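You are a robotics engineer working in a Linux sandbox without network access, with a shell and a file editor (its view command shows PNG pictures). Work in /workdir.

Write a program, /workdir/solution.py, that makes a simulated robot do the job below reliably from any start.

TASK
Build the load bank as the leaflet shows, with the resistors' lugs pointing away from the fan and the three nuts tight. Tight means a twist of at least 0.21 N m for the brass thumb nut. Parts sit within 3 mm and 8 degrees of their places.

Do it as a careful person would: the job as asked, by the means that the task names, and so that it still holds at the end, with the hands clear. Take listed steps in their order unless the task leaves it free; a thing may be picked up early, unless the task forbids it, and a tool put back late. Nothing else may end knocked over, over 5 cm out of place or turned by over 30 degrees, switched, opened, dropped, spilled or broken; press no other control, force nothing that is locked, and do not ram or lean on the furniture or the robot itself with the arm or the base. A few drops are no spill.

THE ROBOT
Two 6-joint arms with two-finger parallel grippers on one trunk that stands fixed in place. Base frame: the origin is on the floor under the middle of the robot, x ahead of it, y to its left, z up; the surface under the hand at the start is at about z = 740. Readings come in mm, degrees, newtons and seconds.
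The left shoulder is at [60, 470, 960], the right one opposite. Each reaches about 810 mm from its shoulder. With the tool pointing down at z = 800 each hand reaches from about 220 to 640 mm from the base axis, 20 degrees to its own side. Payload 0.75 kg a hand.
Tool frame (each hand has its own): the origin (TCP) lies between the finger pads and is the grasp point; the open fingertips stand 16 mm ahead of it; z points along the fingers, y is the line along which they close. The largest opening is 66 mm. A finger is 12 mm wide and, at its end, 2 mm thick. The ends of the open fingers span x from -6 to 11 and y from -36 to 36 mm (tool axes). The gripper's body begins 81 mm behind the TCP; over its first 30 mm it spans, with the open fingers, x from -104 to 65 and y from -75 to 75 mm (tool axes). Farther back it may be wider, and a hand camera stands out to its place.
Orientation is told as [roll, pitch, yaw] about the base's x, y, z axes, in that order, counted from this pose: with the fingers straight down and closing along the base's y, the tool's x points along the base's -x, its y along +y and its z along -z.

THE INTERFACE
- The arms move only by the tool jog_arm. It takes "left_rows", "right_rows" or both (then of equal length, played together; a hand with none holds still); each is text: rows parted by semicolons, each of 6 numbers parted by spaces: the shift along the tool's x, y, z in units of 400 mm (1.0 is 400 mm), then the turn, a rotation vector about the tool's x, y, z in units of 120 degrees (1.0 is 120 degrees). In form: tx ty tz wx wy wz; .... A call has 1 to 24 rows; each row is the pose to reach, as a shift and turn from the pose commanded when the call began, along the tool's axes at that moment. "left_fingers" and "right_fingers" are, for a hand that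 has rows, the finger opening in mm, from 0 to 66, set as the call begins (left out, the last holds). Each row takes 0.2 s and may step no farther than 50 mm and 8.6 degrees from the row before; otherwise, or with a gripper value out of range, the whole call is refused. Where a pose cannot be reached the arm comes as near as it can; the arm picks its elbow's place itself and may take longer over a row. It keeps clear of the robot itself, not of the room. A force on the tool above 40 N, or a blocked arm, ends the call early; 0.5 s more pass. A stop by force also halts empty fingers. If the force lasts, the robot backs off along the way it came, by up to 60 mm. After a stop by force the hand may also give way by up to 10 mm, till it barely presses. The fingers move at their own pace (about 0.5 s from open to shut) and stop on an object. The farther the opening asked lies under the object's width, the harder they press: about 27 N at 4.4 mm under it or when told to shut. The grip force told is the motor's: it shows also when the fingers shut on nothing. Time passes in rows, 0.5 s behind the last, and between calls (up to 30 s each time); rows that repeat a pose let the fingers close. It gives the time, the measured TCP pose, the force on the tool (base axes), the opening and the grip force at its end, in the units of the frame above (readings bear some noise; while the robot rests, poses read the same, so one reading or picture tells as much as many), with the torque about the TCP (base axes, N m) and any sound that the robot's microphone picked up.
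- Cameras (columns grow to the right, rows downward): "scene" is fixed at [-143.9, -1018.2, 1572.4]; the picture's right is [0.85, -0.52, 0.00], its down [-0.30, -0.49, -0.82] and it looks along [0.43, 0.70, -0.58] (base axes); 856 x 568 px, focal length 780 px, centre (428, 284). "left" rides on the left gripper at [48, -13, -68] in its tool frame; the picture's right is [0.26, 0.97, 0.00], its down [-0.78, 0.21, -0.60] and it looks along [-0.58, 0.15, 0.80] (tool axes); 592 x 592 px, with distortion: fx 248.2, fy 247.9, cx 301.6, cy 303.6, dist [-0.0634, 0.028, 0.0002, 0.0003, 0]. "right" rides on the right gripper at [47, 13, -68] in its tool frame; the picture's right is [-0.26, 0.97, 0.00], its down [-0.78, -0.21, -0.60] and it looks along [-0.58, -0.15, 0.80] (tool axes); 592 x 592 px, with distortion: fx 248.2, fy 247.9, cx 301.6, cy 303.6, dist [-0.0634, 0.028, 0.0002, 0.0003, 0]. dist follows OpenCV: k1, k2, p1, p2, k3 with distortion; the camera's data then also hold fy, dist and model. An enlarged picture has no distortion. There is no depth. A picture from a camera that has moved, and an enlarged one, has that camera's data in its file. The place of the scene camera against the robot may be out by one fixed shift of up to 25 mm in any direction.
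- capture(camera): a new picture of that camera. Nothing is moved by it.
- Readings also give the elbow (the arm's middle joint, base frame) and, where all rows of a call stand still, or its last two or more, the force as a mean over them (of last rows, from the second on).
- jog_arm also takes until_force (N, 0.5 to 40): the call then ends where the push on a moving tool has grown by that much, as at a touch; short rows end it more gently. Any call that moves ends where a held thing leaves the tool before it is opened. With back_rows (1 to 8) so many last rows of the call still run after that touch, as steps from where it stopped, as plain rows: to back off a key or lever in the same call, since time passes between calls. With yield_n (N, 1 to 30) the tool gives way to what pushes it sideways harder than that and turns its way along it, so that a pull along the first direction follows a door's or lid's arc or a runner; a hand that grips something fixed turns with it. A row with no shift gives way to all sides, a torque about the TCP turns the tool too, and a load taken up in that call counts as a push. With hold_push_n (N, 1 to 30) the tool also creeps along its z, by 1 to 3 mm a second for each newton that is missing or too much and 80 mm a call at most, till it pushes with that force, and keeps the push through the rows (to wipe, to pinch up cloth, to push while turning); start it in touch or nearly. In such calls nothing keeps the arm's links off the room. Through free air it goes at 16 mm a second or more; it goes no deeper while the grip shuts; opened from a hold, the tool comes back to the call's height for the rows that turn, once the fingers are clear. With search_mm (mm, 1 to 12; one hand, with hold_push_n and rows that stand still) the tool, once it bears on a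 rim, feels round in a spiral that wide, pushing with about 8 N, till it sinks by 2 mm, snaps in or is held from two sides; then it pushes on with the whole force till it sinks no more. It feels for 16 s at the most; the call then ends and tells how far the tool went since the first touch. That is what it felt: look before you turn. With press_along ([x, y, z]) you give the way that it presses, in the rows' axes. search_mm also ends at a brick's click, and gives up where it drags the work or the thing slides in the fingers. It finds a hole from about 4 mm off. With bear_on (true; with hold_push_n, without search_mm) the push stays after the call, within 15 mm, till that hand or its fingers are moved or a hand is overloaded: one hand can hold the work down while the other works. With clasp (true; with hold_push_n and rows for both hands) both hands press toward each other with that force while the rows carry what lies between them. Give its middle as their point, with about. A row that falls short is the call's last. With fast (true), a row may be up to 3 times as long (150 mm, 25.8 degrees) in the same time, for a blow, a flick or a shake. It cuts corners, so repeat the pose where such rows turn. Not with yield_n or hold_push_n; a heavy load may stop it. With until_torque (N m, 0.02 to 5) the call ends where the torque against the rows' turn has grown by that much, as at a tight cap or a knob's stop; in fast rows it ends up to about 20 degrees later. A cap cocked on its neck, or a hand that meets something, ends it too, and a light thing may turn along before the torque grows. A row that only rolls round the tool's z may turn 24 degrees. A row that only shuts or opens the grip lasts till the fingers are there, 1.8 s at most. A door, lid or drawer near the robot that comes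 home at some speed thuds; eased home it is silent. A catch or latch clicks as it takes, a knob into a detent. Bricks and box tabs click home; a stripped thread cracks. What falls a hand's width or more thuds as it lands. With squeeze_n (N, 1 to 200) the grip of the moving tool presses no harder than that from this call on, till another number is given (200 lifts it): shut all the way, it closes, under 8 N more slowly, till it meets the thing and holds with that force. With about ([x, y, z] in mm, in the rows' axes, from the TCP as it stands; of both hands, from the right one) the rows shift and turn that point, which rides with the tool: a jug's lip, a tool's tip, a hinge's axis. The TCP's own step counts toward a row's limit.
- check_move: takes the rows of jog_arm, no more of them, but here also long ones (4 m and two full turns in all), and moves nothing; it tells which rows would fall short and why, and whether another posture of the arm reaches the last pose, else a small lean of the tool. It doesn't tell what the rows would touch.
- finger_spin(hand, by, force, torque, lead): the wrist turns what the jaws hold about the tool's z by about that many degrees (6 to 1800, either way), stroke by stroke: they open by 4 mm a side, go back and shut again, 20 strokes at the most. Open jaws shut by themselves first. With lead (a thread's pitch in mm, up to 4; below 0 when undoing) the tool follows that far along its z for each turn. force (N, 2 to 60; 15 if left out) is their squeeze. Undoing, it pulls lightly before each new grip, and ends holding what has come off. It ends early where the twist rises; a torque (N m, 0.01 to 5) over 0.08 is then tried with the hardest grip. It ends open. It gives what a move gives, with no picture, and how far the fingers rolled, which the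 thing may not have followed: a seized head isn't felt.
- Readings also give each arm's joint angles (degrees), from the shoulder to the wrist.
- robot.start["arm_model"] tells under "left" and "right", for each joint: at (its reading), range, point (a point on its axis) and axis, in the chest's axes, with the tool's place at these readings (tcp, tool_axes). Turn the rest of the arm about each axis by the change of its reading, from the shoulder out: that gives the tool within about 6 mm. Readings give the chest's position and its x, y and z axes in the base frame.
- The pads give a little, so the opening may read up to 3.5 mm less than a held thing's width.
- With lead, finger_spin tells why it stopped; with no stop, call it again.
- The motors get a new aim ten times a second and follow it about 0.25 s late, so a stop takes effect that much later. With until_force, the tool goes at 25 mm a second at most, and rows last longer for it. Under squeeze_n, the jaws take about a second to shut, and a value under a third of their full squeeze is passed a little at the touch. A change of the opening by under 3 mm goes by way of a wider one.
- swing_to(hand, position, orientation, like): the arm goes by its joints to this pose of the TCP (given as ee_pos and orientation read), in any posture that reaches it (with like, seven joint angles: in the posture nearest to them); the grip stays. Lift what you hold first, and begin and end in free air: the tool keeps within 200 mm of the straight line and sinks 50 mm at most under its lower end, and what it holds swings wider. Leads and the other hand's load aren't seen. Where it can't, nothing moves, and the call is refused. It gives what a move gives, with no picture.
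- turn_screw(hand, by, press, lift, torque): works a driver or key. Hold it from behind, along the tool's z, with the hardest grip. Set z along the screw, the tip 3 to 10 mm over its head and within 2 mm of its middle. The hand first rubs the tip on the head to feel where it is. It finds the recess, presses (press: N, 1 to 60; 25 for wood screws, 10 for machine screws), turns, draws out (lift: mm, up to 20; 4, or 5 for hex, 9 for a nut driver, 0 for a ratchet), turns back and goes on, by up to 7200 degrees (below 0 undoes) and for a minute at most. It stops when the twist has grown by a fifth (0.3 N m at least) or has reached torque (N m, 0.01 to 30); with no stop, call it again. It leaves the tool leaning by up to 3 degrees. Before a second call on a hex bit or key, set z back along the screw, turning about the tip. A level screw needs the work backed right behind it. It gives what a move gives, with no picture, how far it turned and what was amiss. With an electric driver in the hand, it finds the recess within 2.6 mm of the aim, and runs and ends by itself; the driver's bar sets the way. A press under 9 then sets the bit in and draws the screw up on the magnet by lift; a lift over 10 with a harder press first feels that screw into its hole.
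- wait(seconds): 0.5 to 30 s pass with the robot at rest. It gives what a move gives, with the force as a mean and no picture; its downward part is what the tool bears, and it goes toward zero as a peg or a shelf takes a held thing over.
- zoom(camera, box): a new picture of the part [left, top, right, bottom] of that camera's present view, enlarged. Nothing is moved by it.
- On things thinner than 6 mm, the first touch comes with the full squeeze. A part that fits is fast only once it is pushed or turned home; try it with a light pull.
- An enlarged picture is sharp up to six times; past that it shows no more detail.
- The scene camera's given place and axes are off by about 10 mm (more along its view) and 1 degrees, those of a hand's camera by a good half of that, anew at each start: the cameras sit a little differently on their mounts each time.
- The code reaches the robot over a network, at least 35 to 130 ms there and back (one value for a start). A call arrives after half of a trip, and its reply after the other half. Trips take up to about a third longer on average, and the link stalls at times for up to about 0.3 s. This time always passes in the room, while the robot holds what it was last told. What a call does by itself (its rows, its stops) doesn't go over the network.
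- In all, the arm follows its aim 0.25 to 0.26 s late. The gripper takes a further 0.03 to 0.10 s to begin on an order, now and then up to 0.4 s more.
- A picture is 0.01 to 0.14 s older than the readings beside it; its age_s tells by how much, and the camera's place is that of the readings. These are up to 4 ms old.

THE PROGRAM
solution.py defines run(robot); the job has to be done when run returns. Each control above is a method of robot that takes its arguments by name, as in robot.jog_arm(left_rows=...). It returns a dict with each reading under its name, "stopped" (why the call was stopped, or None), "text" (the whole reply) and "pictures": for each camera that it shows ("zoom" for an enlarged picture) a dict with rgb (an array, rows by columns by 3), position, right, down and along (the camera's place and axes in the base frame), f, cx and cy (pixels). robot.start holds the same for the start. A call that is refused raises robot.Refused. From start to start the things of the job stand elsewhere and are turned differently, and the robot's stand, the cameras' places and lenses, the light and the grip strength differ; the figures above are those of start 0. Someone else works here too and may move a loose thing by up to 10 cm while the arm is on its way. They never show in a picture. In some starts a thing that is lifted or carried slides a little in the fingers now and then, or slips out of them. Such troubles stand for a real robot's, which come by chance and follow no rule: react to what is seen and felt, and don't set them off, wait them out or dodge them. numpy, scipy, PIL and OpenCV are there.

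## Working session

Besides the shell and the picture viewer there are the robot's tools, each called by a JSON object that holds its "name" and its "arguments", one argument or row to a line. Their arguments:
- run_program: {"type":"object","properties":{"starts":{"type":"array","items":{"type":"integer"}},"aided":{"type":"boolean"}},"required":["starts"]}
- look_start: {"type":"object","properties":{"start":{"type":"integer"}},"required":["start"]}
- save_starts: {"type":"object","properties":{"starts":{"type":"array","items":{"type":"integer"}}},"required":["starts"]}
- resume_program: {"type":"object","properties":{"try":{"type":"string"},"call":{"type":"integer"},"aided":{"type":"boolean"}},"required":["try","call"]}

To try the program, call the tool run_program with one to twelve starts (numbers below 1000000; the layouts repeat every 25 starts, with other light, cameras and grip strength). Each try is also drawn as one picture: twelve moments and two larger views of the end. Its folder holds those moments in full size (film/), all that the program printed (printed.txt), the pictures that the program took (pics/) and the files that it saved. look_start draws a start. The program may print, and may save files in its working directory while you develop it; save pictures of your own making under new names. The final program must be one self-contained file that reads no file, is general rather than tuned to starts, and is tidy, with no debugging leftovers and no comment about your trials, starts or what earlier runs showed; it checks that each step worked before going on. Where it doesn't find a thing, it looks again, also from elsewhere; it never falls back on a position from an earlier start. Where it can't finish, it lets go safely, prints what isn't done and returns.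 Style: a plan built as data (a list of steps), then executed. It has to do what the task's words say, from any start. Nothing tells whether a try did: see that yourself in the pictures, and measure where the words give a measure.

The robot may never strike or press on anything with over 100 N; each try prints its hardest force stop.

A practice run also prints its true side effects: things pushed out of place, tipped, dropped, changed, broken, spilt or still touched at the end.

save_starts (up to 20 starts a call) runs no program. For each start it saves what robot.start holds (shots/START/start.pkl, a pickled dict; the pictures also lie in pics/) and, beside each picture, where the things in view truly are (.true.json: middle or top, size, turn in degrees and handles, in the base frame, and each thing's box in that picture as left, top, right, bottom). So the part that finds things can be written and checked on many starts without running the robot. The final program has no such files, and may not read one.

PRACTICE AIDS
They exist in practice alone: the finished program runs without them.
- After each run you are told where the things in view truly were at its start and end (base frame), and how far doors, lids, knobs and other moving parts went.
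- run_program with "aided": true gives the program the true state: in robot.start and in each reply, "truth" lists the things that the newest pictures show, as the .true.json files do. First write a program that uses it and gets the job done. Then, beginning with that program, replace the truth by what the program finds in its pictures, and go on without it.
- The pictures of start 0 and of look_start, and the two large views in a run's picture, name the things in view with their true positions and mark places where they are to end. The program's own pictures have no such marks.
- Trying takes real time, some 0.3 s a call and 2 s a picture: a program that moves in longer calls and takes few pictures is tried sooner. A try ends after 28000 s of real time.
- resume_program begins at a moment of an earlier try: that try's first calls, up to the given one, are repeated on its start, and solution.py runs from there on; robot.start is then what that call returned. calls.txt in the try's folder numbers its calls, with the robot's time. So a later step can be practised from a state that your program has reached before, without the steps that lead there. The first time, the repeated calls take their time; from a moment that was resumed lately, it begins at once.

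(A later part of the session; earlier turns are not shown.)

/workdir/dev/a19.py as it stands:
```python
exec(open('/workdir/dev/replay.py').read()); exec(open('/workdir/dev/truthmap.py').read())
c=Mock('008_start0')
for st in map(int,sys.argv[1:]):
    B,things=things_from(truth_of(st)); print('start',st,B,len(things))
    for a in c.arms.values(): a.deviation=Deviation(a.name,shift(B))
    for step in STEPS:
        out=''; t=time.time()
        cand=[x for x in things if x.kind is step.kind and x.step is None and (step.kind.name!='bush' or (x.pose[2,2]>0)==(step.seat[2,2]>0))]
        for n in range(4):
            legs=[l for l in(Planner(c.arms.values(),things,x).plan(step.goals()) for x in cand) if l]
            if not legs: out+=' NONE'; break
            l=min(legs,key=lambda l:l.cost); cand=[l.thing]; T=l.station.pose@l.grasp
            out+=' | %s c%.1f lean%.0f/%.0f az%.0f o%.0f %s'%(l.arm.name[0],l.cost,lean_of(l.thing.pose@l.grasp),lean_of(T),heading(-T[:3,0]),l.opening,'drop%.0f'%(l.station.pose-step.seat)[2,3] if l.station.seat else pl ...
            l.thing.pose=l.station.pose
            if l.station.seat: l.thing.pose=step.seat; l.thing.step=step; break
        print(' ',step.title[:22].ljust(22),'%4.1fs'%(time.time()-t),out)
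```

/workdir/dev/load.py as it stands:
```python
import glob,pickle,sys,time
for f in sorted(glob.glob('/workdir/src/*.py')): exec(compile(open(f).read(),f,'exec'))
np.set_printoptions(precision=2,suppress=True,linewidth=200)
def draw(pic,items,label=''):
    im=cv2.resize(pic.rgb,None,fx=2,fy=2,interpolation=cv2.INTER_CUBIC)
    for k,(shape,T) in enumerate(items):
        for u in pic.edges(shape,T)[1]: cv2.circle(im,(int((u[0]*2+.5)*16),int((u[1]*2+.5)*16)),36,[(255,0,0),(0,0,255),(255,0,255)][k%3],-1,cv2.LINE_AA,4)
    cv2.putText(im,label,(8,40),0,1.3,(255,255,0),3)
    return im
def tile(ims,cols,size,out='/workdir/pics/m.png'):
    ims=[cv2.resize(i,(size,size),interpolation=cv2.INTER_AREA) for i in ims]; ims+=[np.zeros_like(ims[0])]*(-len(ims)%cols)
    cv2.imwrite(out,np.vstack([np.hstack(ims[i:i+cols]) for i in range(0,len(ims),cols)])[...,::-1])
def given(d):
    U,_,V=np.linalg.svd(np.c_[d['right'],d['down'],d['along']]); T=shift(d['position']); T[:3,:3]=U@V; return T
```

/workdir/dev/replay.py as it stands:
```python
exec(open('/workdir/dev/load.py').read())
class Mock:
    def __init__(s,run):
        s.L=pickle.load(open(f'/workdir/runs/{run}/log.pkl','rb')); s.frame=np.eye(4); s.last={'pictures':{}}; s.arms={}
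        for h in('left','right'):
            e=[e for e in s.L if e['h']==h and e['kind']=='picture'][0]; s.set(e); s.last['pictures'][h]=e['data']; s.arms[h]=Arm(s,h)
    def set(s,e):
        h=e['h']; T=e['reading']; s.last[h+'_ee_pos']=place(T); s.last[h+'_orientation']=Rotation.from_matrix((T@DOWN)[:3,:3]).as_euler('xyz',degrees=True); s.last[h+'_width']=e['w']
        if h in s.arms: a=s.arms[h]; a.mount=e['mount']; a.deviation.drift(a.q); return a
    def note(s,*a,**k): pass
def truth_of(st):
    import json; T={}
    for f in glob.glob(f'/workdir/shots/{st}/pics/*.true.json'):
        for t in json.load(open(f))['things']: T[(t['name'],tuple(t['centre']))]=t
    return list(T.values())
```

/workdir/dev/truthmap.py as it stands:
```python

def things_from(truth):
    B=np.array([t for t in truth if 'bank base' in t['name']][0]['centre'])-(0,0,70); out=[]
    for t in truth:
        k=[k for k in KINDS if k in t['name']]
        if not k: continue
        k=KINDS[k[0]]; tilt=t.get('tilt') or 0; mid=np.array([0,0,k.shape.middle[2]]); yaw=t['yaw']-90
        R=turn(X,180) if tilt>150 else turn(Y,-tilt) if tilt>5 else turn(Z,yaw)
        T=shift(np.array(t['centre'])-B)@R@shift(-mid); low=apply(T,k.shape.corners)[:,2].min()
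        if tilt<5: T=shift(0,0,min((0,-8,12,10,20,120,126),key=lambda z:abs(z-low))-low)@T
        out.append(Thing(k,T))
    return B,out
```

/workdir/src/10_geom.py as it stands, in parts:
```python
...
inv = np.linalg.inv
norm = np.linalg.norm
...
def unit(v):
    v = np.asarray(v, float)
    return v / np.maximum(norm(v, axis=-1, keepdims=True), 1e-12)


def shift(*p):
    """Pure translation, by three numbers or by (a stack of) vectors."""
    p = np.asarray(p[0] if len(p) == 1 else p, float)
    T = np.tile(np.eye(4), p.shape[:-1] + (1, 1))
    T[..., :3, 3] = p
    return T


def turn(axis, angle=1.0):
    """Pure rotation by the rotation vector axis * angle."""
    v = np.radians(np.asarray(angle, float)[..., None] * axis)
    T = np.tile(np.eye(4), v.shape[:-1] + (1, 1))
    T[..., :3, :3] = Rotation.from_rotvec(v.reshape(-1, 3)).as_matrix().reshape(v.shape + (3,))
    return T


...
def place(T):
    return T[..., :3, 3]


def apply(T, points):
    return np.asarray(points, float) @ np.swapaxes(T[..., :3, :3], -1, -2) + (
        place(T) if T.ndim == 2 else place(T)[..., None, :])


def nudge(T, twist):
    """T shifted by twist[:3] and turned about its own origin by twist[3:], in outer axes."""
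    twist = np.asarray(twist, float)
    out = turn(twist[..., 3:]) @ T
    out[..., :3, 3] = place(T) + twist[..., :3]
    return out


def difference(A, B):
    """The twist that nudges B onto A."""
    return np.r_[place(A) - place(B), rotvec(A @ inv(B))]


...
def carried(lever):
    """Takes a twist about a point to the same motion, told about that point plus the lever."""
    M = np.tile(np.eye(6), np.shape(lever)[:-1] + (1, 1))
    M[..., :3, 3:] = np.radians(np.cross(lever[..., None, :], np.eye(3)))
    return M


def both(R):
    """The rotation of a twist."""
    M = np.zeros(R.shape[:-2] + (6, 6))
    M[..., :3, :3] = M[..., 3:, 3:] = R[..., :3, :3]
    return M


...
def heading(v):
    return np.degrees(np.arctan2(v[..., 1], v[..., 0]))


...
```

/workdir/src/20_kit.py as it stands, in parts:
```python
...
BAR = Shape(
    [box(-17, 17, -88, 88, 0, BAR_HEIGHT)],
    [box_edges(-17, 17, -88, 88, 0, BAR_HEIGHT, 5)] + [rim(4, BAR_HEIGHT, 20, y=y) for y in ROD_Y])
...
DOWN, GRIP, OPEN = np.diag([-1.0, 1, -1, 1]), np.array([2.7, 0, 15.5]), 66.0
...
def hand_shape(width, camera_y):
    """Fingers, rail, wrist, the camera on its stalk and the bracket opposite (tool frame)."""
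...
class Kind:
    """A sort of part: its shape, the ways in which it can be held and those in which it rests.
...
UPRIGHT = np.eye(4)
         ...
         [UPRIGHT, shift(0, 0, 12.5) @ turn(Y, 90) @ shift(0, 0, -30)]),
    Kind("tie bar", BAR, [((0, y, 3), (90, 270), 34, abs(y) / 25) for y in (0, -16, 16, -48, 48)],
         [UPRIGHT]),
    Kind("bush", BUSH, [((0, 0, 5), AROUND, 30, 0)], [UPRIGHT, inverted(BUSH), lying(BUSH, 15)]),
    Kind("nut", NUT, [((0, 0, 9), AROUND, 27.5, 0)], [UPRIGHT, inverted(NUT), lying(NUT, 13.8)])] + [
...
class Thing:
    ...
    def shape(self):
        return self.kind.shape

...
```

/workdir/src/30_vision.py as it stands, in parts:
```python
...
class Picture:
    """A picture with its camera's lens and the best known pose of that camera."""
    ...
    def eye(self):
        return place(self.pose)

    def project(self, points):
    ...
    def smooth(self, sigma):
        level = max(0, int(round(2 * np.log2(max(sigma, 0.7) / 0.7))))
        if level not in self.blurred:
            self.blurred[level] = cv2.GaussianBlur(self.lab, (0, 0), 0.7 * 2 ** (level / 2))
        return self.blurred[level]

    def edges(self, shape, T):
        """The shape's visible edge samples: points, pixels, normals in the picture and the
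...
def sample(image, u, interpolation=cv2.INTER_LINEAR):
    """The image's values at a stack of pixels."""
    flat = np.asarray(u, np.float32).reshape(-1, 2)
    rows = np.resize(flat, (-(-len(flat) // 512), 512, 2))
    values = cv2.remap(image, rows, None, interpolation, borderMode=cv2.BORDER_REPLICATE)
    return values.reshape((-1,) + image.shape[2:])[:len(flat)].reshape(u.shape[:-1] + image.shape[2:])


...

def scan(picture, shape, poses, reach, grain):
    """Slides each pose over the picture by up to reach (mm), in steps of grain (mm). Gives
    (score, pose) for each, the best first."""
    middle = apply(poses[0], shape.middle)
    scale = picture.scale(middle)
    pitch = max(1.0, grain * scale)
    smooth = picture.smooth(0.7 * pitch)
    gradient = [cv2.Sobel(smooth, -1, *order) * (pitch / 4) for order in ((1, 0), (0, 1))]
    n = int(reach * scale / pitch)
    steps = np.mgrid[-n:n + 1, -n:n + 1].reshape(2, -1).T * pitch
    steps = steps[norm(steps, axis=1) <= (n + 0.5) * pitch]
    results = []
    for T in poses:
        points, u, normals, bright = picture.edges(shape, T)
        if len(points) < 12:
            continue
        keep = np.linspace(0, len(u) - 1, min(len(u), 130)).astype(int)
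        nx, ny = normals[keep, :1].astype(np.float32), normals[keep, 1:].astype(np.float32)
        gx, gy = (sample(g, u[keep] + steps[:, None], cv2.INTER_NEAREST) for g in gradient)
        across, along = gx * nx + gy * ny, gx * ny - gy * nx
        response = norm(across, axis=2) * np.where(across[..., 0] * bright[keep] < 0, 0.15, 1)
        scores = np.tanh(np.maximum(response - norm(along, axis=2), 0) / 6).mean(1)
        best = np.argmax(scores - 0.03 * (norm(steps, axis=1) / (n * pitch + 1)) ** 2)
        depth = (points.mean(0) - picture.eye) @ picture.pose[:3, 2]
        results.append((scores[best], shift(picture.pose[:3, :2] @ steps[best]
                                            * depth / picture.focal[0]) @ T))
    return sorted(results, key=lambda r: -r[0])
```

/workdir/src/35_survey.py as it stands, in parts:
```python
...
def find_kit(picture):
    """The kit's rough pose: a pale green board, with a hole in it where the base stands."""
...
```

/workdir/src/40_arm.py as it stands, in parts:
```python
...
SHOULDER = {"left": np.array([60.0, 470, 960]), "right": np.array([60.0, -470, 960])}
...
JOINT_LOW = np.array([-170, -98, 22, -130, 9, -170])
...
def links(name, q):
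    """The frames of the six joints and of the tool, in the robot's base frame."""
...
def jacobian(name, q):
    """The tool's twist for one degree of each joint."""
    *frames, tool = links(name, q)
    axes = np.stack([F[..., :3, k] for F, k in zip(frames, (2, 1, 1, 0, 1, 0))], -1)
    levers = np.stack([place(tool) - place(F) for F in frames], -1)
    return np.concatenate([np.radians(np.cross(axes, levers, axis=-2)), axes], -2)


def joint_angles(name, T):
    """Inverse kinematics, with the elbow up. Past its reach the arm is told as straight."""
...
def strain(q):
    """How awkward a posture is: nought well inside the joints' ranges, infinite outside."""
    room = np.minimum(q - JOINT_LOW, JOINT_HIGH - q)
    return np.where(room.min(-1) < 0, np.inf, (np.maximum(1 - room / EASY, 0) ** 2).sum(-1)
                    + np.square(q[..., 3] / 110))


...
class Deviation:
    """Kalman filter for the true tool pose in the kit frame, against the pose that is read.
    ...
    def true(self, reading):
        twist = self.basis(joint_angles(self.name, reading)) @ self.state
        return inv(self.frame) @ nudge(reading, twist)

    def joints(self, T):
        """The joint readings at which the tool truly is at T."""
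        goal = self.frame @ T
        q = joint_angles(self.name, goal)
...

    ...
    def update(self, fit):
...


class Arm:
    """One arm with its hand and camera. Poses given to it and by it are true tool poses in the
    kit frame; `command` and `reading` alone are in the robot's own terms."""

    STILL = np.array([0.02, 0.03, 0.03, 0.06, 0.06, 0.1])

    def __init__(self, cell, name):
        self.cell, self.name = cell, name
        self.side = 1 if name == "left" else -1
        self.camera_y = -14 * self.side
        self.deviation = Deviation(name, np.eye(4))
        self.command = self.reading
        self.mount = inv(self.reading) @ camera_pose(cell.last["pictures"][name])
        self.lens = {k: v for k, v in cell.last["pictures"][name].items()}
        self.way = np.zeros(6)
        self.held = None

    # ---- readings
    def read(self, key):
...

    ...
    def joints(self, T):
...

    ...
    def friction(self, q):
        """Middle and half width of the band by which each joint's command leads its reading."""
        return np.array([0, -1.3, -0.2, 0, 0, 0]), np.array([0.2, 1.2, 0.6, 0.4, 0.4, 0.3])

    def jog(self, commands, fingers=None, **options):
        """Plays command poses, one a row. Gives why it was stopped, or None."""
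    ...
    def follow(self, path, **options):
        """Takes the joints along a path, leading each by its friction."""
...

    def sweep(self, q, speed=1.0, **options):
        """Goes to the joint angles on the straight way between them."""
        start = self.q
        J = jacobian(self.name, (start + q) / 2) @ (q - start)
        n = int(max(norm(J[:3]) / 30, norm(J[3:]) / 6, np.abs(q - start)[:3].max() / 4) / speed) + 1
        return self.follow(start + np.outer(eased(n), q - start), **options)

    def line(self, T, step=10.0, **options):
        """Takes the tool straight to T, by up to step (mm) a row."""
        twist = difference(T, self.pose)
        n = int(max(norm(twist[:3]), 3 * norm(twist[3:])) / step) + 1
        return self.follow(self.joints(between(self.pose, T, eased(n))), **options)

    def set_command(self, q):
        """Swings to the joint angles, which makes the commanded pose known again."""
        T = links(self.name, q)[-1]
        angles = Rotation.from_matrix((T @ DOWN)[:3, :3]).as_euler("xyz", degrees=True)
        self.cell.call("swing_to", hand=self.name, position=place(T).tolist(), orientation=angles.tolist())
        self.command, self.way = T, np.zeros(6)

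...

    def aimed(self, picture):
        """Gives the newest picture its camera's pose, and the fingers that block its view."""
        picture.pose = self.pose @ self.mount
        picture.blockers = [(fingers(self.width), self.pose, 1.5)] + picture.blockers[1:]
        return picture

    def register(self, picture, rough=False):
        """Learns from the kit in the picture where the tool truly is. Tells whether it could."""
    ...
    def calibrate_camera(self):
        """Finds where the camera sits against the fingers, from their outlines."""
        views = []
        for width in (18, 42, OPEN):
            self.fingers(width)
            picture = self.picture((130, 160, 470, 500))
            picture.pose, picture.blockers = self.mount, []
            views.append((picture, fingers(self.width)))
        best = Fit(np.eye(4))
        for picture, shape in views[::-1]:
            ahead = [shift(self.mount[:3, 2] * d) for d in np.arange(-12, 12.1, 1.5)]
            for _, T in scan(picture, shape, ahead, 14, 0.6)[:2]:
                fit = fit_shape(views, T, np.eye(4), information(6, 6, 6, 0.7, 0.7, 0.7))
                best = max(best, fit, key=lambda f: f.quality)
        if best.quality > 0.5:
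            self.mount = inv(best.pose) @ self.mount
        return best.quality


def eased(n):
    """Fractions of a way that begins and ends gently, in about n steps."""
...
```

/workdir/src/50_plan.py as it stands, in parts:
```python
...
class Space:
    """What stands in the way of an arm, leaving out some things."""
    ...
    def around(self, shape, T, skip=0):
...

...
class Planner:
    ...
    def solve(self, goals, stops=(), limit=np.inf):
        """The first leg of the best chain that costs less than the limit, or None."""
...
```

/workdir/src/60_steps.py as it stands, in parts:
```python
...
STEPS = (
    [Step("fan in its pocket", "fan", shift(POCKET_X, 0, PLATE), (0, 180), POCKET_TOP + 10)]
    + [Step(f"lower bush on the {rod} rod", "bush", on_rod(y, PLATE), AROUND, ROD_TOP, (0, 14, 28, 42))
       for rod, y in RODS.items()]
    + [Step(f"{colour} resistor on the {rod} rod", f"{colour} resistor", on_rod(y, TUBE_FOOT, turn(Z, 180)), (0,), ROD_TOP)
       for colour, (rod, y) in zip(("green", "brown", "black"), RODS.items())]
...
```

```bash
cd /workdir && python3 - <<'E'
s=open('/workdir/src/20_kit.py').read()
a=s.index('    Kind("tie bar"'); b=s.index('    Kind("bush"')
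s=s[:a]+'''    Kind("tie bar", BAR, [((0, y, z), (90, 270), 34, abs(y) / 25 + z / 10)
                          for y in (0, -16, 16, -48, 48, -58, 58) for z in (2.5, 4.7)], [UPRIGHT]),
'''+s[b:]
open('/workdir/src/20_kit.py','w').write(s)
E
(python3 dev/a19.py 0 1 2 3 4 5 6 > /tmp/p1.txt & python3 dev/a19.py 7 8 9 10 11 12 > /tmp/p2.txt; wait); cat /tmp/p1.txt /tmp/p2.txt | grep -E "start|NONE|\|.*\||lean[56]|c[2-9]\." | sed 's/ drop0//; s/ o4.//g; s/  */ /g'
```

```text
start 0 [ 520. -190. 748.] 14
 lower bush on the righ 4.8s | l c3.7 lean15/15 az-60 [-150. 125.] | r c1.1 lean30/30 az150 drop14
 black resistor on the 1.2s | l c2.6 lean15/15 az-60 [-150. 125.] | r c0.0 lean0/0 az-45
 tie bar over the rods 4.4s | l c9.0 lean38/38 az90 o50 [-135. -10.] | r c1.5 lean0/0 az90 o50
start 1 [520. -90. 748.] 14
 fan in its pocket 0.5s | r c9.5 lean38/37 az120 o66 [ 45. -175.] | r c0.9 lean23/23 az90
 lower bush on the righ 4.3s | l c3.6 lean0/0 az45 [-150. 95.] | r c1.1 lean0/0 az-0 drop42
 tie bar over the rods 0.1s | l c3.0 lean52/52 az-90 o50
start 2 [520. 10. 748.] 14
 fan in its pocket 0.0s | r c3.3 lean52/52 az-90
start 3 [470. -40. 748.] 14
 lower bush on the righ 5.8s | l c3.6 lean0/0 az180 [-135. 20.] | r c1.1 lean0/0 az-0 drop42
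 black resistor on the 0.4s | l c3.1 lean30/30 az-60 [-150. -55.] | r c0.0 lean0/0 az180
start 4 [ 520. -190. 748.] 14
 lower bush on the righ 3.4s | l c3.8 lean15/15 az-45 [-75. 245.] | r c1.0 lean30/30 az150 drop14
 green resistor on the 0.8s | l c2.8 lean15/15 az150 [-150. 125.] | r c0.0 lean8/8 az45
 tie bar over the rods 0.6s | l c7.6 lean30/30 az-60 o50 [-150. 110.] | r c0.6 lean0/0 az90 o50
start 5 [ 470. -140. 748.] 14
 lower bush on the righ 0.1s | r c3.0 lean45/45 az150 drop14
 black resistor on the 0.4s | l c3.3 lean30/30 az-75 [-150. 35.] | r c0.0 lean0/0 az-45
 tie bar over the rods 0.1s | l c3.0 lean52/52 az-90 o50
start 6 [ 520. -140. 748.] 14
 lower bush on the midd 2.5s | r c2.5 lean38/38 az-15 o38 drop14
 lower bush on the righ 4.6s | l c6.4 lean38/38 az-0 [-150. 125.] | r c1.1 lean0/0 az15 drop42
 green resistor on the 0.4s | r c3.3 lean30/30 az75 [-150. -55.] | r c0.2 lean15/15 az15
 black resistor on the 0.5s | l c2.5 lean0/0 az-0 [-150. 125.] | r c0.0 lean0/0 az-45
 tie bar over the rods 0.2s | l c4.9 lean45/45 az90 o50
 nut tight on the right 0.6s | r c3.3 lean67/22 az45
start 7 [520. -90. 748.] 14
 lower bush on the midd 3.7s | l c2.7 lean25/45 az-30 drop28
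 lower bush on the righ 4.4s | l c3.8 lean8/8 az-45 [-150. 140.] | r c1.1 lean30/30 az135 drop14
 green resistor on the 0.6s | r c2.3 lean45/45 az-15
 tie bar over the rods 0.5s | l c3.0 lean52/52 az-90 o50
start 8 [ 520. -190. 748.] 14
 lower bush on the left 0.7s | r c2.2 lean38/38 az-45 drop14
 lower bush on the midd 4.8s | l c3.6 lean0/0 az90 [-75. 260.] | r c1.1 lean30/30 az0 drop14
 lower bush on the righ 2.2s | l c3.5 lean0/0 az-0 [-75. 260.] | r c1.0 lean30/30 az150 drop14
 green resistor on the 0.0s | l c3.3 lean45/45 az-60
 tie bar over the rods 0.8s | l c7.4 lean30/30 az-60 o50 [-150. 50.] | r c0.6 lean0/0 az90 o50
 nut tight on the right 0.8s NONE
start 9 [ 520. -140. 748.] 14
 fan in its pocket 0.6s | r c6.2 lean15/15 az180 o66 [-150. 35.] | r c0.5 lean15/15 az90
 lower bush on the righ 3.4s | l c3.6 lean8/8 az-45 [-75. 170.] | r c1.0 lean30/30 az150 drop14
 green resistor on the 0.4s | l c3.6 lean38/38 az-60 [-150. 35.] | r c0.2 lean15/15 az15
 tie bar over the rods 0.2s | l c4.9 lean45/45 az90 o50
 nut tight on the right 1.0s | l c2.6 lean0/0 az-0 [-150. 125.] | r c0.1 lean0/0 az-0
start 10 [520. 10. 748.] 14
 fan in its pocket 0.2s | r c3.5 lean52/52 az-90
 lower bush on the righ 0.3s | l c2.0 lean19/38 az165 drop42
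 brown resistor on the 0.0s | r c2.0 lean30/30 az-165
 black resistor on the 0.2s | l c2.0 lean38/38 az150
start 11 [470. -90. 748.] 14
 lower bush on the righ 4.2s | l c3.6 lean0/0 az30 [-60. 155.] | r c1.1 lean30/30 az150 drop14
 black resistor on the 0.5s | l c7.4 lean22/68 az150 [-150. -25.] | r c0.0 lean0/0 az180
start 12 [470. -90. 748.] 14
 lower bush on the righ 6.4s | l c3.6 lean0/0 az-0 [-120. 125.] | r c1.1 lean8/8 az30 drop42
 green resistor on the 0.7s | l c2.7 lean0/0 az-135 [-120. 125.] | r c0.2 lean15/15 az-165
 nut tight on the right 0.1s | l c2.3 lean45/45 az-60
```

```bash
cd /workdir
python3 - <<'E'
s=open('/workdir/src/30_vision.py').read()
a=s.index('def scan(')
s=s[:a]+'''def scan(picture, shape, poses, reach, grain, axes=(X, Y)):
    """Slides each pose along two axes by up to reach, in steps of grain (mm). Gives the best
    (score, pose) of each, the best first."""
    pitch = max(1.0, 0.8 * grain * picture.scale(apply(poses[0], shape.middle)))
    gradient = [cv2.Sobel(picture.smooth(0.7 * pitch), -1, *order) * (pitch / 4)
                for order in ((1, 0), (0, 1))]
    n = int(reach / grain)
    steps = np.mgrid[-n:n + 1, -n:n + 1].reshape(2, -1).T * grain
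    steps = steps[norm(steps, axis=1) <= (n + 0.5) * grain] @ np.array(axes)
    results = []
    for T in poses:
        points, u, normals, bright = picture.edges(shape, T)
        if len(points) < 12:
            continue
        keep = np.linspace(0, len(u) - 1, min(len(u), 110)).astype(int)
        nx, ny = normals[keep, :1].astype(np.float32), normals[keep, 1:].astype(np.float32)
        u = picture.project(points[keep] + steps[:, None])
        gx, gy = (sample(g, u, cv2.INTER_NEAREST) for g in gradient)
        across, along = gx * nx + gy * ny, gx * ny - gy * nx
        response = norm(across, axis=2) * np.where(across[..., 0] * bright[keep] < 0, 0.15, 1)
        scores = np.tanh(np.maximum(response - norm(along, axis=2), 0) / 6).mean(1)
        best = np.argmax(scores - 0.03 * (norm(steps, axis=1) / (reach + 1)) ** 2)
        results.append((scores[best], shift(steps[best]) @ T))
    return sorted(results, key=lambda r: -r[0])
'''
open('/workdir/src/30_vision.py','w').write(s)
s=open('/workdir/src/40_arm.py').read()
s=s.replace("scan(picture, shape, ahead, 14, 0.6)","scan(picture, shape, ahead, 15, 0.7, self.mount[:3, :2].T)")
s=s.replace('''        self.lens = {k: v for k, v in cell.last["pictures"][name].items()}
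''','''        self.lens = Picture(cell.last["pictures"][name], self.mount)
''')
s=s.replace('''        return np.array([0, -1.3, -0.2, 0, 0, 0]), np.array([0.2, 1.2, 0.6, 0.4, 0.4, 0.3])
''','''        lever = np.abs(jacobian(self.name, q)[2])
        return (np.array([0, -0.14 * lever[1], -0.06 * lever[2], 0, -0.03 * lever[4], 0]),
                np.array([0.15, 0.45 + 0.065 * lever[1], 0.48, 0.25, 0.3, 0.2]))
''')
s=s.replace('''    def set_command(self''','''    def settle(self, T, slack, point=GRIP, tries=6):
        """Trims the tool onto T until a point that it carries is within the slack (a twist, in
        kit axes). Each trim is left to the joints that are likely to do it best."""
        extra = np.zeros(6)
        for attempt in range(tries + 1):
            q, pose = self.q, self.pose
            scale = carried(pose[:3, :3] @ point) / np.array(slack)[:, None]
            error = scale @ difference(T, pose)
            if np.abs(error).max() < 1 or attempt == tries:
                break
            J = scale @ both(self.deviation.frame).T @ jacobian(self.name, q)
            options = []
            for used in itertools.product((0, 1), repeat=6):
                A = J * used
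                step = np.linalg.solve(A.T @ A + 1e-3 * np.eye(6), A.T @ error)
                options.append((norm(error - A @ step) ** 2 + norm(A * self.SCATTER) ** 2 + 9 * (sum(used) == 0),
                                tuple(step)))
            step = np.array(min(options)[1])
            self.trim(step, extra)
            stuck = (self.q - q) * np.sign(step) < 0.3 * np.abs(step)
            extra = np.where(stuck, extra + 0.07, 0)
        return np.abs(error).max()

    def trim(self, step, extra=0.0, rows=3, **options):
        """Moves some joints by a little, while the others rest in the middle of their band."""
        q = self.q
        middle, half = self.friction(q)
        self.way = np.sign(step)
        aims = q + middle + self.way * (half + extra) + np.outer(np.arange(1, rows + 1) / rows, step)
        stop = self.jog(links(self.name, aims)[-1], **options)
        self.cell.note("trim", self, before=q, step=step, extra=extra, stop=stop)
        return stop

    def set_command(self''')
s=s.replace('''0.06, 0.06, 0.1])
''','''0.06, 0.06, 0.1])
    SCATTER = np.array([0.1, 0.15, 0.17, 0.13, 0.15, 0.15])
''')
s=s.replace('''    def aimed(self''','''    def close_up(self, points, margin):
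        """An enlarged picture that holds the points and a margin (mm), or None if it cannot."""
        self.lens.pose = self.pose @ self.mount
        u = self.lens.project(points)
        rim = margin * self.lens.scale(points.mean(0))
        low, high = np.maximum(u.min(0) - rim, 0), np.minimum(u.max(0) + rim, self.lens.size - 1)
        if (high - low).min() < 12:
            return None
        half = np.clip((high - low).max() / 2, 45, self.lens.size.min() / 2 - 1)
        middle = np.clip((low + high) / 2, half, self.lens.size - 1 - half)
        return self.picture(np.r_[middle - half, middle + half])

    def aimed(self''')
open('/workdir/src/40_arm.py','w').write(s)
E
cat > src/70_cell.py <<'E'


# ======================================================================================
# Getting about.
# ======================================================================================

def aim(arm, point, lean=0.0, yaw=0.0):
    """A tool pose at a point of the robot's frame, leaning away from the arm's shoulder."""
    away = heading(np.asarray(point) - SHOULDER[arm.name])
    return shift(point) @ turn(Z, away) @ turn(Y, -lean) @ turn(Z, yaw) @ DOWN


class Cell:
    """The robot, its two arms and what is known about the things on the bench."""

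    def __init__(self, robot):
        self.robot, self.last, self.things = robot, dict(robot.start), []
        self.arms = [Arm(self, name) for name in ("right", "left")]
        self.active = None

    def call(self, control, **arguments):
        reply = getattr(self.robot, control)(**arguments)
        self.last.update(reply)
        return reply

    def note(self, kind, arm, **details):
        pass

    @staticmethod
    def rest_posture(arm):
        return joint_angles(arm.name, aim(arm, (270, 440 * arm.side, 1070)))

    def wake(self):
        """Calibrates each hand's camera and finds the kit with it."""
        for arm in self.arms:
            arm.set_command(self.rest_posture(arm))
        for arm in self.arms:
            s = arm.side
            for point, lean, yaw in (((330, 250 * s, 990), -10, 40 * s), ((380, 330 * s, 1000), -15, 0)):
                arm.sweep(joint_angles(arm.name, aim(arm, point, lean, yaw)))
                if arm.calibrate_camera() > 0.7:
                    break
            for point, lean, yaw in (((400, 130 * s, 1060), -8, -20 * s), ((400, 60 * s, 1040), 0, 30 * s),
                                     ((430, 260 * s, 1080), 0, -50 * s)):
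                arm.sweep(joint_angles(arm.name, aim(arm, point, lean, yaw)))
                arm.deviation = Deviation(arm.name, np.eye(4))
                picture = arm.picture()
                frame = find_kit(picture)
                if frame is not None:
                    arm.deviation = Deviation(arm.name, frame)
                    if arm.register(arm.aimed(picture), rough=True):
                        arm.register(picture)
                        break
            else:
                raise Stuck(f"the {arm.name} hand cannot find the kit")
            self.active = arm
            self.park(arm)

    def lowest(self, arm, T):
        """Height of the lowest point of the hand and of what it holds."""
        points = hand_shape(round(arm.width), arm.camera_y).corners
        if arm.held is not None:
            points = np.r_[points, apply(arm.in_hand, arm.held.shape.corners)]
        return apply(T, points)[:, 2].min()

    def raised(self, arm, T, level):
        """Joints at which the hand is over T and clears a level; drawn in if the reach needs it."""
        T = shift(max(0, level - self.lowest(arm, T)) * Z) @ T
        inward = unit((apply(inv(arm.deviation.frame), SHOULDER[arm.name]) - place(T)) * (1, 1, 0))
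        qs = arm.joints(shift(np.outer(np.arange(0, 200, 6), inward)) @ T)
        return qs[np.argmax(qs[:, 2] > min(JOINT_LOW[2] + 4, arm.joints(T)[2] + 30))]

    def route(self, arm, q, level):
        """Joint waypoints: up to the level, across, and down to q."""
        ends = arm.pose, arm.deviation.true(links(arm.name, q)[-1])
        ramps = []
        for T, end in zip(ends, (arm.q, q)):
            low = self.lowest(arm, T)
            heights = np.linspace(low, level, int((level - low) / 25) + 2)[1:] if level > low + 3 else []
            ramps.append([end] + [self.raised(arm, T, z) for z in heights])
        return np.array(ramps[0] + ramps[1][::-1])

    def route_room(self, arm, path, width):
        """The least clearance on a path, leaving out what its ends have to put up with."""
        space, rooms = Space(self.things, [arm.held]), []
        for q, T in zip(path, arm.deviation.true(links(arm.name, path)[-1])):
            room = space.room(arm, T, width, q)
            if arm.held is not None:
                room = min(room, space.around(arm.held.shape, T @ arm.in_hand))
            rooms.append(room)
        gone = np.r_[0, np.cumsum(arm.lengths(path))]
        ends = np.minimum(rooms[0] + 0.1 * gone, rooms[-1] + 0.1 * (gone[-1] - gone))
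        return np.min(np.where(np.array(rooms) < ends - 1, rooms, 30))

    def travel(self, arm, q, width=None):
        """Brings an arm to the joint angles, high enough to pass over everything."""
        if self.active not in (None, arm):
            self.park(self.active)
        self.active = arm
        far = arm.lengths(np.array([arm.q, q]))[0] > 90
        best = -np.inf, None
        for level in (0, 60)[2 * far:] + (112, 165, 205, 250):
            corners = self.route(arm, q, level)
            room = self.route_room(arm, arm.spaced(corners, 16), max(width or 0, arm.width))
            best = max(best, (room, corners), key=lambda option: option[0])
            if room > 14:
                break
        self.note("travel", arm, room=best[0], level=level)
        speed = 26 if arm.held is not None else 36
        return arm.follow(arm.spaced(best[1], speed, ease=True), fingers=width)

    def park(self, arm):
        self.travel(arm, self.rest_posture(arm))
        self.active = None


class Stuck(Exception):
    """The job cannot go on."""
E
python3 - <<'E'
s=open('/workdir/src/40_arm.py').read()
a=s.index('    def sweep('); b=s.index('    def line(')
s=s[:a]+'''    def lengths(self, path):
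        """How long each stretch of a joint path is, with turns counted like millimetres."""
        steps = np.diff(path, axis=0)
        twists = np.einsum("nij,nj->ni", jacobian(self.name, path[:-1] + steps / 2), steps)
        return np.max([norm(twists[:, :3], axis=1), 4.2 * norm(twists[:, 3:], axis=1),
                       6 * np.abs(steps[:, :3]).max(1)], 0) + 1e-6

    def spaced(self, corners, step, ease=False):
        """Points along a joint path, about a step (mm) apart."""
        gone = np.r_[0, np.cumsum(self.lengths(corners))]
        n = int(gone[-1] / step) + 1
        marks = gone[-1] * (eased(n) if ease else np.linspace(0, 1, n + 1))
        return np.stack([np.interp(marks, gone, joint) for joint in corners.T], 1)

    def sweep(self, q, **options):
        """Goes to the joint angles on the straight way between them."""
        return self.follow(self.spaced(np.array([self.q, q]), 32, ease=True), **options)

'''+s[b:]
s=s.replace("        self.held = None\n","        self.held = self.in_hand = None\n")
open('/workdir/src/40_arm.py','w').write(s)
E
cat > dev/logging.py <<'E'

import pickle,time,traceback
np.set_printoptions(precision=2,suppress=True,linewidth=200)
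LOG=[]; TAG=['']
def _note(s,kind,arm,**k):
    d=arm.deviation
    LOG.append(dict(kind=kind,tag=TAG[0],h=arm.name,t=s.last['clock'],reading=arm.reading,command=arm.command,mount=arm.mount,w=arm.width,F=arm.read('force'),M=arm.read('wrist_torque'),pose=arm.pose,dev=(d.frame,d.state,d.covariance) if kind=='picture' else None,truth=s.last.get('truth') if kind=='picture' else None,**k))
Cell.note=_note
def logged(f):
    def g(robot):
        try: f(robot)
        except Exception: print(traceback.format_exc()[-900:])
        finally: pickle.dump(LOG,open('log.pkl','wb'))
    return g
E
mv dev/logging.py dev/logs.py
cat > dev/e6.py <<'E'

@logged
def run(robot):
    c=Cell(robot); B,c.things=things_from(robot.start['truth']); c.wake()
    def view(arm,p,lean,yaw,dist,rad,tag):
        TAG[0]=tag; K=arm.deviation.frame
        T=inv(K)@aim(arm,apply(K,p),lean,0); T=nudge(T,[0,0,0,0,0,yaw]); T=shift(-T[:3,2]*dist+[0,0,lean*.5])@T; q=arm.joints(T)
        if not np.isfinite(strain(q)) or Space(c.things).room(arm,T,66,q)<6: print('skip',tag,lean,yaw,q); return
        c.travel(arm,q,66); ok=arm.register(arm.picture()); arm.close_up(np.array([p]),rad); LOG[-1]['at']=p
    R,L=c.arms
    def near(kind,p): return min([t for t in c.things if t.kind.name==kind],key=lambda t:norm(t.middle[:2]-p))
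    for kind,arm,p,rad in(('nut',R,(-143,-83),24),('brown resistor',R,(43,-313),60),('bush',R,(-125,-300),26),('bush',L,(-133,388),26)):
        t=near(kind,np.array(p))
        for lean,yaw in((0,0),(45,0),(40,50),(40,-50)):
            view(arm,t.middle,lean,yaw,(100 if 'res' in kind else 45) if lean<9 else 80 if 'res' in kind else 45,rad,kind)
    for lean,yaw in((20,0),(35,-30),(45,30)):
        view(R,np.array([42,0,16.]),lean,yaw,170,50,'pocket')
    for lean,yaw in((0,0),(45,0)):
        view(R,np.array([-25,-65,132.]),lean,yaw,45,14,'rod')
    TAG[0]='settle'; K=R.deviation.frame; rng=np.random.default_rng(0); T0=inv(K)@aim(R,apply(K,(-25,-30,200)),25)
    for k in range(20):
        T=shift(rng.uniform(-20,20,3))@T0; R.line(shift(0,0,15)@T); R.line(T); n=len(LOG); e=R.settle(T,(.4,.4,1.5,1.5,1.5,1.5),tries=10); print('%d:%.1f'%(len(LOG)-n,e),end=' ')
    c.park(R)
E
./build.sh dev/logs.py dev/truthmap.py dev/e6.py
```

```text
1319 solution.py
```

{"name": "run_program", "arguments": {
  "starts": [1],
  "aided": true
}}

```text
start 1: the program ran to its end; ended at 261 s after 183 calls; force stops 0; side effects: none; picture: runs/009_start1/film.png
truly, at the start (base frame, mm): ceramic bush middle [302.0, -48.0, 748.0], turned -77.0 degrees; ceramic bush middle [395.0, -270.0, 758.0], turned 180.0 degrees; green resistor middle [467.0, 264.0, 793.0], turned -54.0 degrees; ceramic bush middle [402.0, 65.0, 756.0], turned 110.0 degrees; ceramic bush middle [395.0, -330.0, 758.0], turned 180.0 degrees; brown resistor middle [563.0, -403.0, 793.0], turned 140.0 degrees; ceramic bush middle [387.0, 298.0, 756.0], turned 150.0 degrees; ceramic bush middle [395.0, -390.0, 758.0], turned 180.0 degrees; black resistor middle [495.0, 71.0, 793.0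], turned -50.0 degrees; red tie bar middle [595.0, 160.0, 763.0], turned -90.0 degrees; cooling fan middle [619.0, -67.0, 778.0], turned -93.0 degrees; brass thumb nut middle [377.0, -173.0, 755.0], turned -168.0 degrees; brass thumb nut middle [300.0, -266.0, 747.0], turned -29.0 degrees; brass thumb nut middle [472.0, -261.0, 755.0], turned -101.0 degrees; load bank kit board middle [495.0, -90.0, 750.0], turned -90.0 degrees; load bank base middle [520.0, -90.0, 818.0], turned -90.0 degrees
truly, at the end (base frame, mm): ceramic bush middle [302.0, -48.0, 748.0], turned -77.0 degrees; ceramic bush middle [395.0, -270.0, 758.0], turned 180.0 degrees; green resistor middle [467.0, 264.0, 793.0], turned -54.0 degrees; ceramic bush middle [402.0, 65.0, 756.0], turned 110.0 degrees; ceramic bush middle [395.0, -330.0, 758.0], turned 180.0 degrees; brown resistor middle [563.0, -403.0, 793.0], turned 140.0 degrees; ceramic bush middle [387.0, 298.0, 756.0], turned 150.0 degrees; ceramic bush middle [395.0, -390.0, 758.0], turned 180.0 degrees; black resistor middle [495.0, 71.0, 793.0], turned -50.0 degrees; red tie bar middle [595.0, 160.0, 763.0], turned -90.0 degrees; cooling fan middle [619.0, -67.0, 778.0], turned -93.0 degrees; brass thumb nut middle [377.0, -173.0, 755.0], turned -168.0 degrees; brass thumb nut middle [300.0, -266.0, 747.0], turned -29.0 degrees; brass thumb nut middle [472.0, -261.0, 755.0], turned -101.0 degrees
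skip nut 45 0 [  42.68   17.27  141.38 -176.91   22.33  179.41]
skip brown resistor 45 0 [   6.62   12.65  128.36 -174.68    6.65 -179.04]
skip bush 45 0 [  12.07    9.84  159.19 -175.59   34.   -177.79]
skip bush 45 0 [-27.94  11.52 154.46 179.27  29.23 179.9 ]
2:0.7 0:0.6 1:0.6 5:0.9 0:0.6 9:0.7 1:0.2 7:0.9 1:0.6 0:0.6 0:0.8 7:1.0 1:0.6 3:0.9 10:1.7 9:0.4 7:0.9 0:0.5 1:0.7 0:1.0
```

```bash
cd /workdir && cat > dev/a21.py <<'E'
exec(open('/workdir/dev/load.py').read())
L=pickle.load(open('/workdir/runs/009_start1/log.pkl','rb'))
es=[e for e in L if 'at' in e]; print([e['tag'] for e in es])
tile([es[k]['data']['rgb'] for k in(1,4,5,7,10,12,14,16)],4,480)
E
python3 dev/a21.py
```

```text
['nut', 'nut', 'nut', 'brown resistor', 'brown resistor', 'brown resistor', 'bush', 'bush', 'bush', 'bush', 'bush', 'bush', 'pocket', 'pocket', 'pocket', 'rod', 'rod']
```

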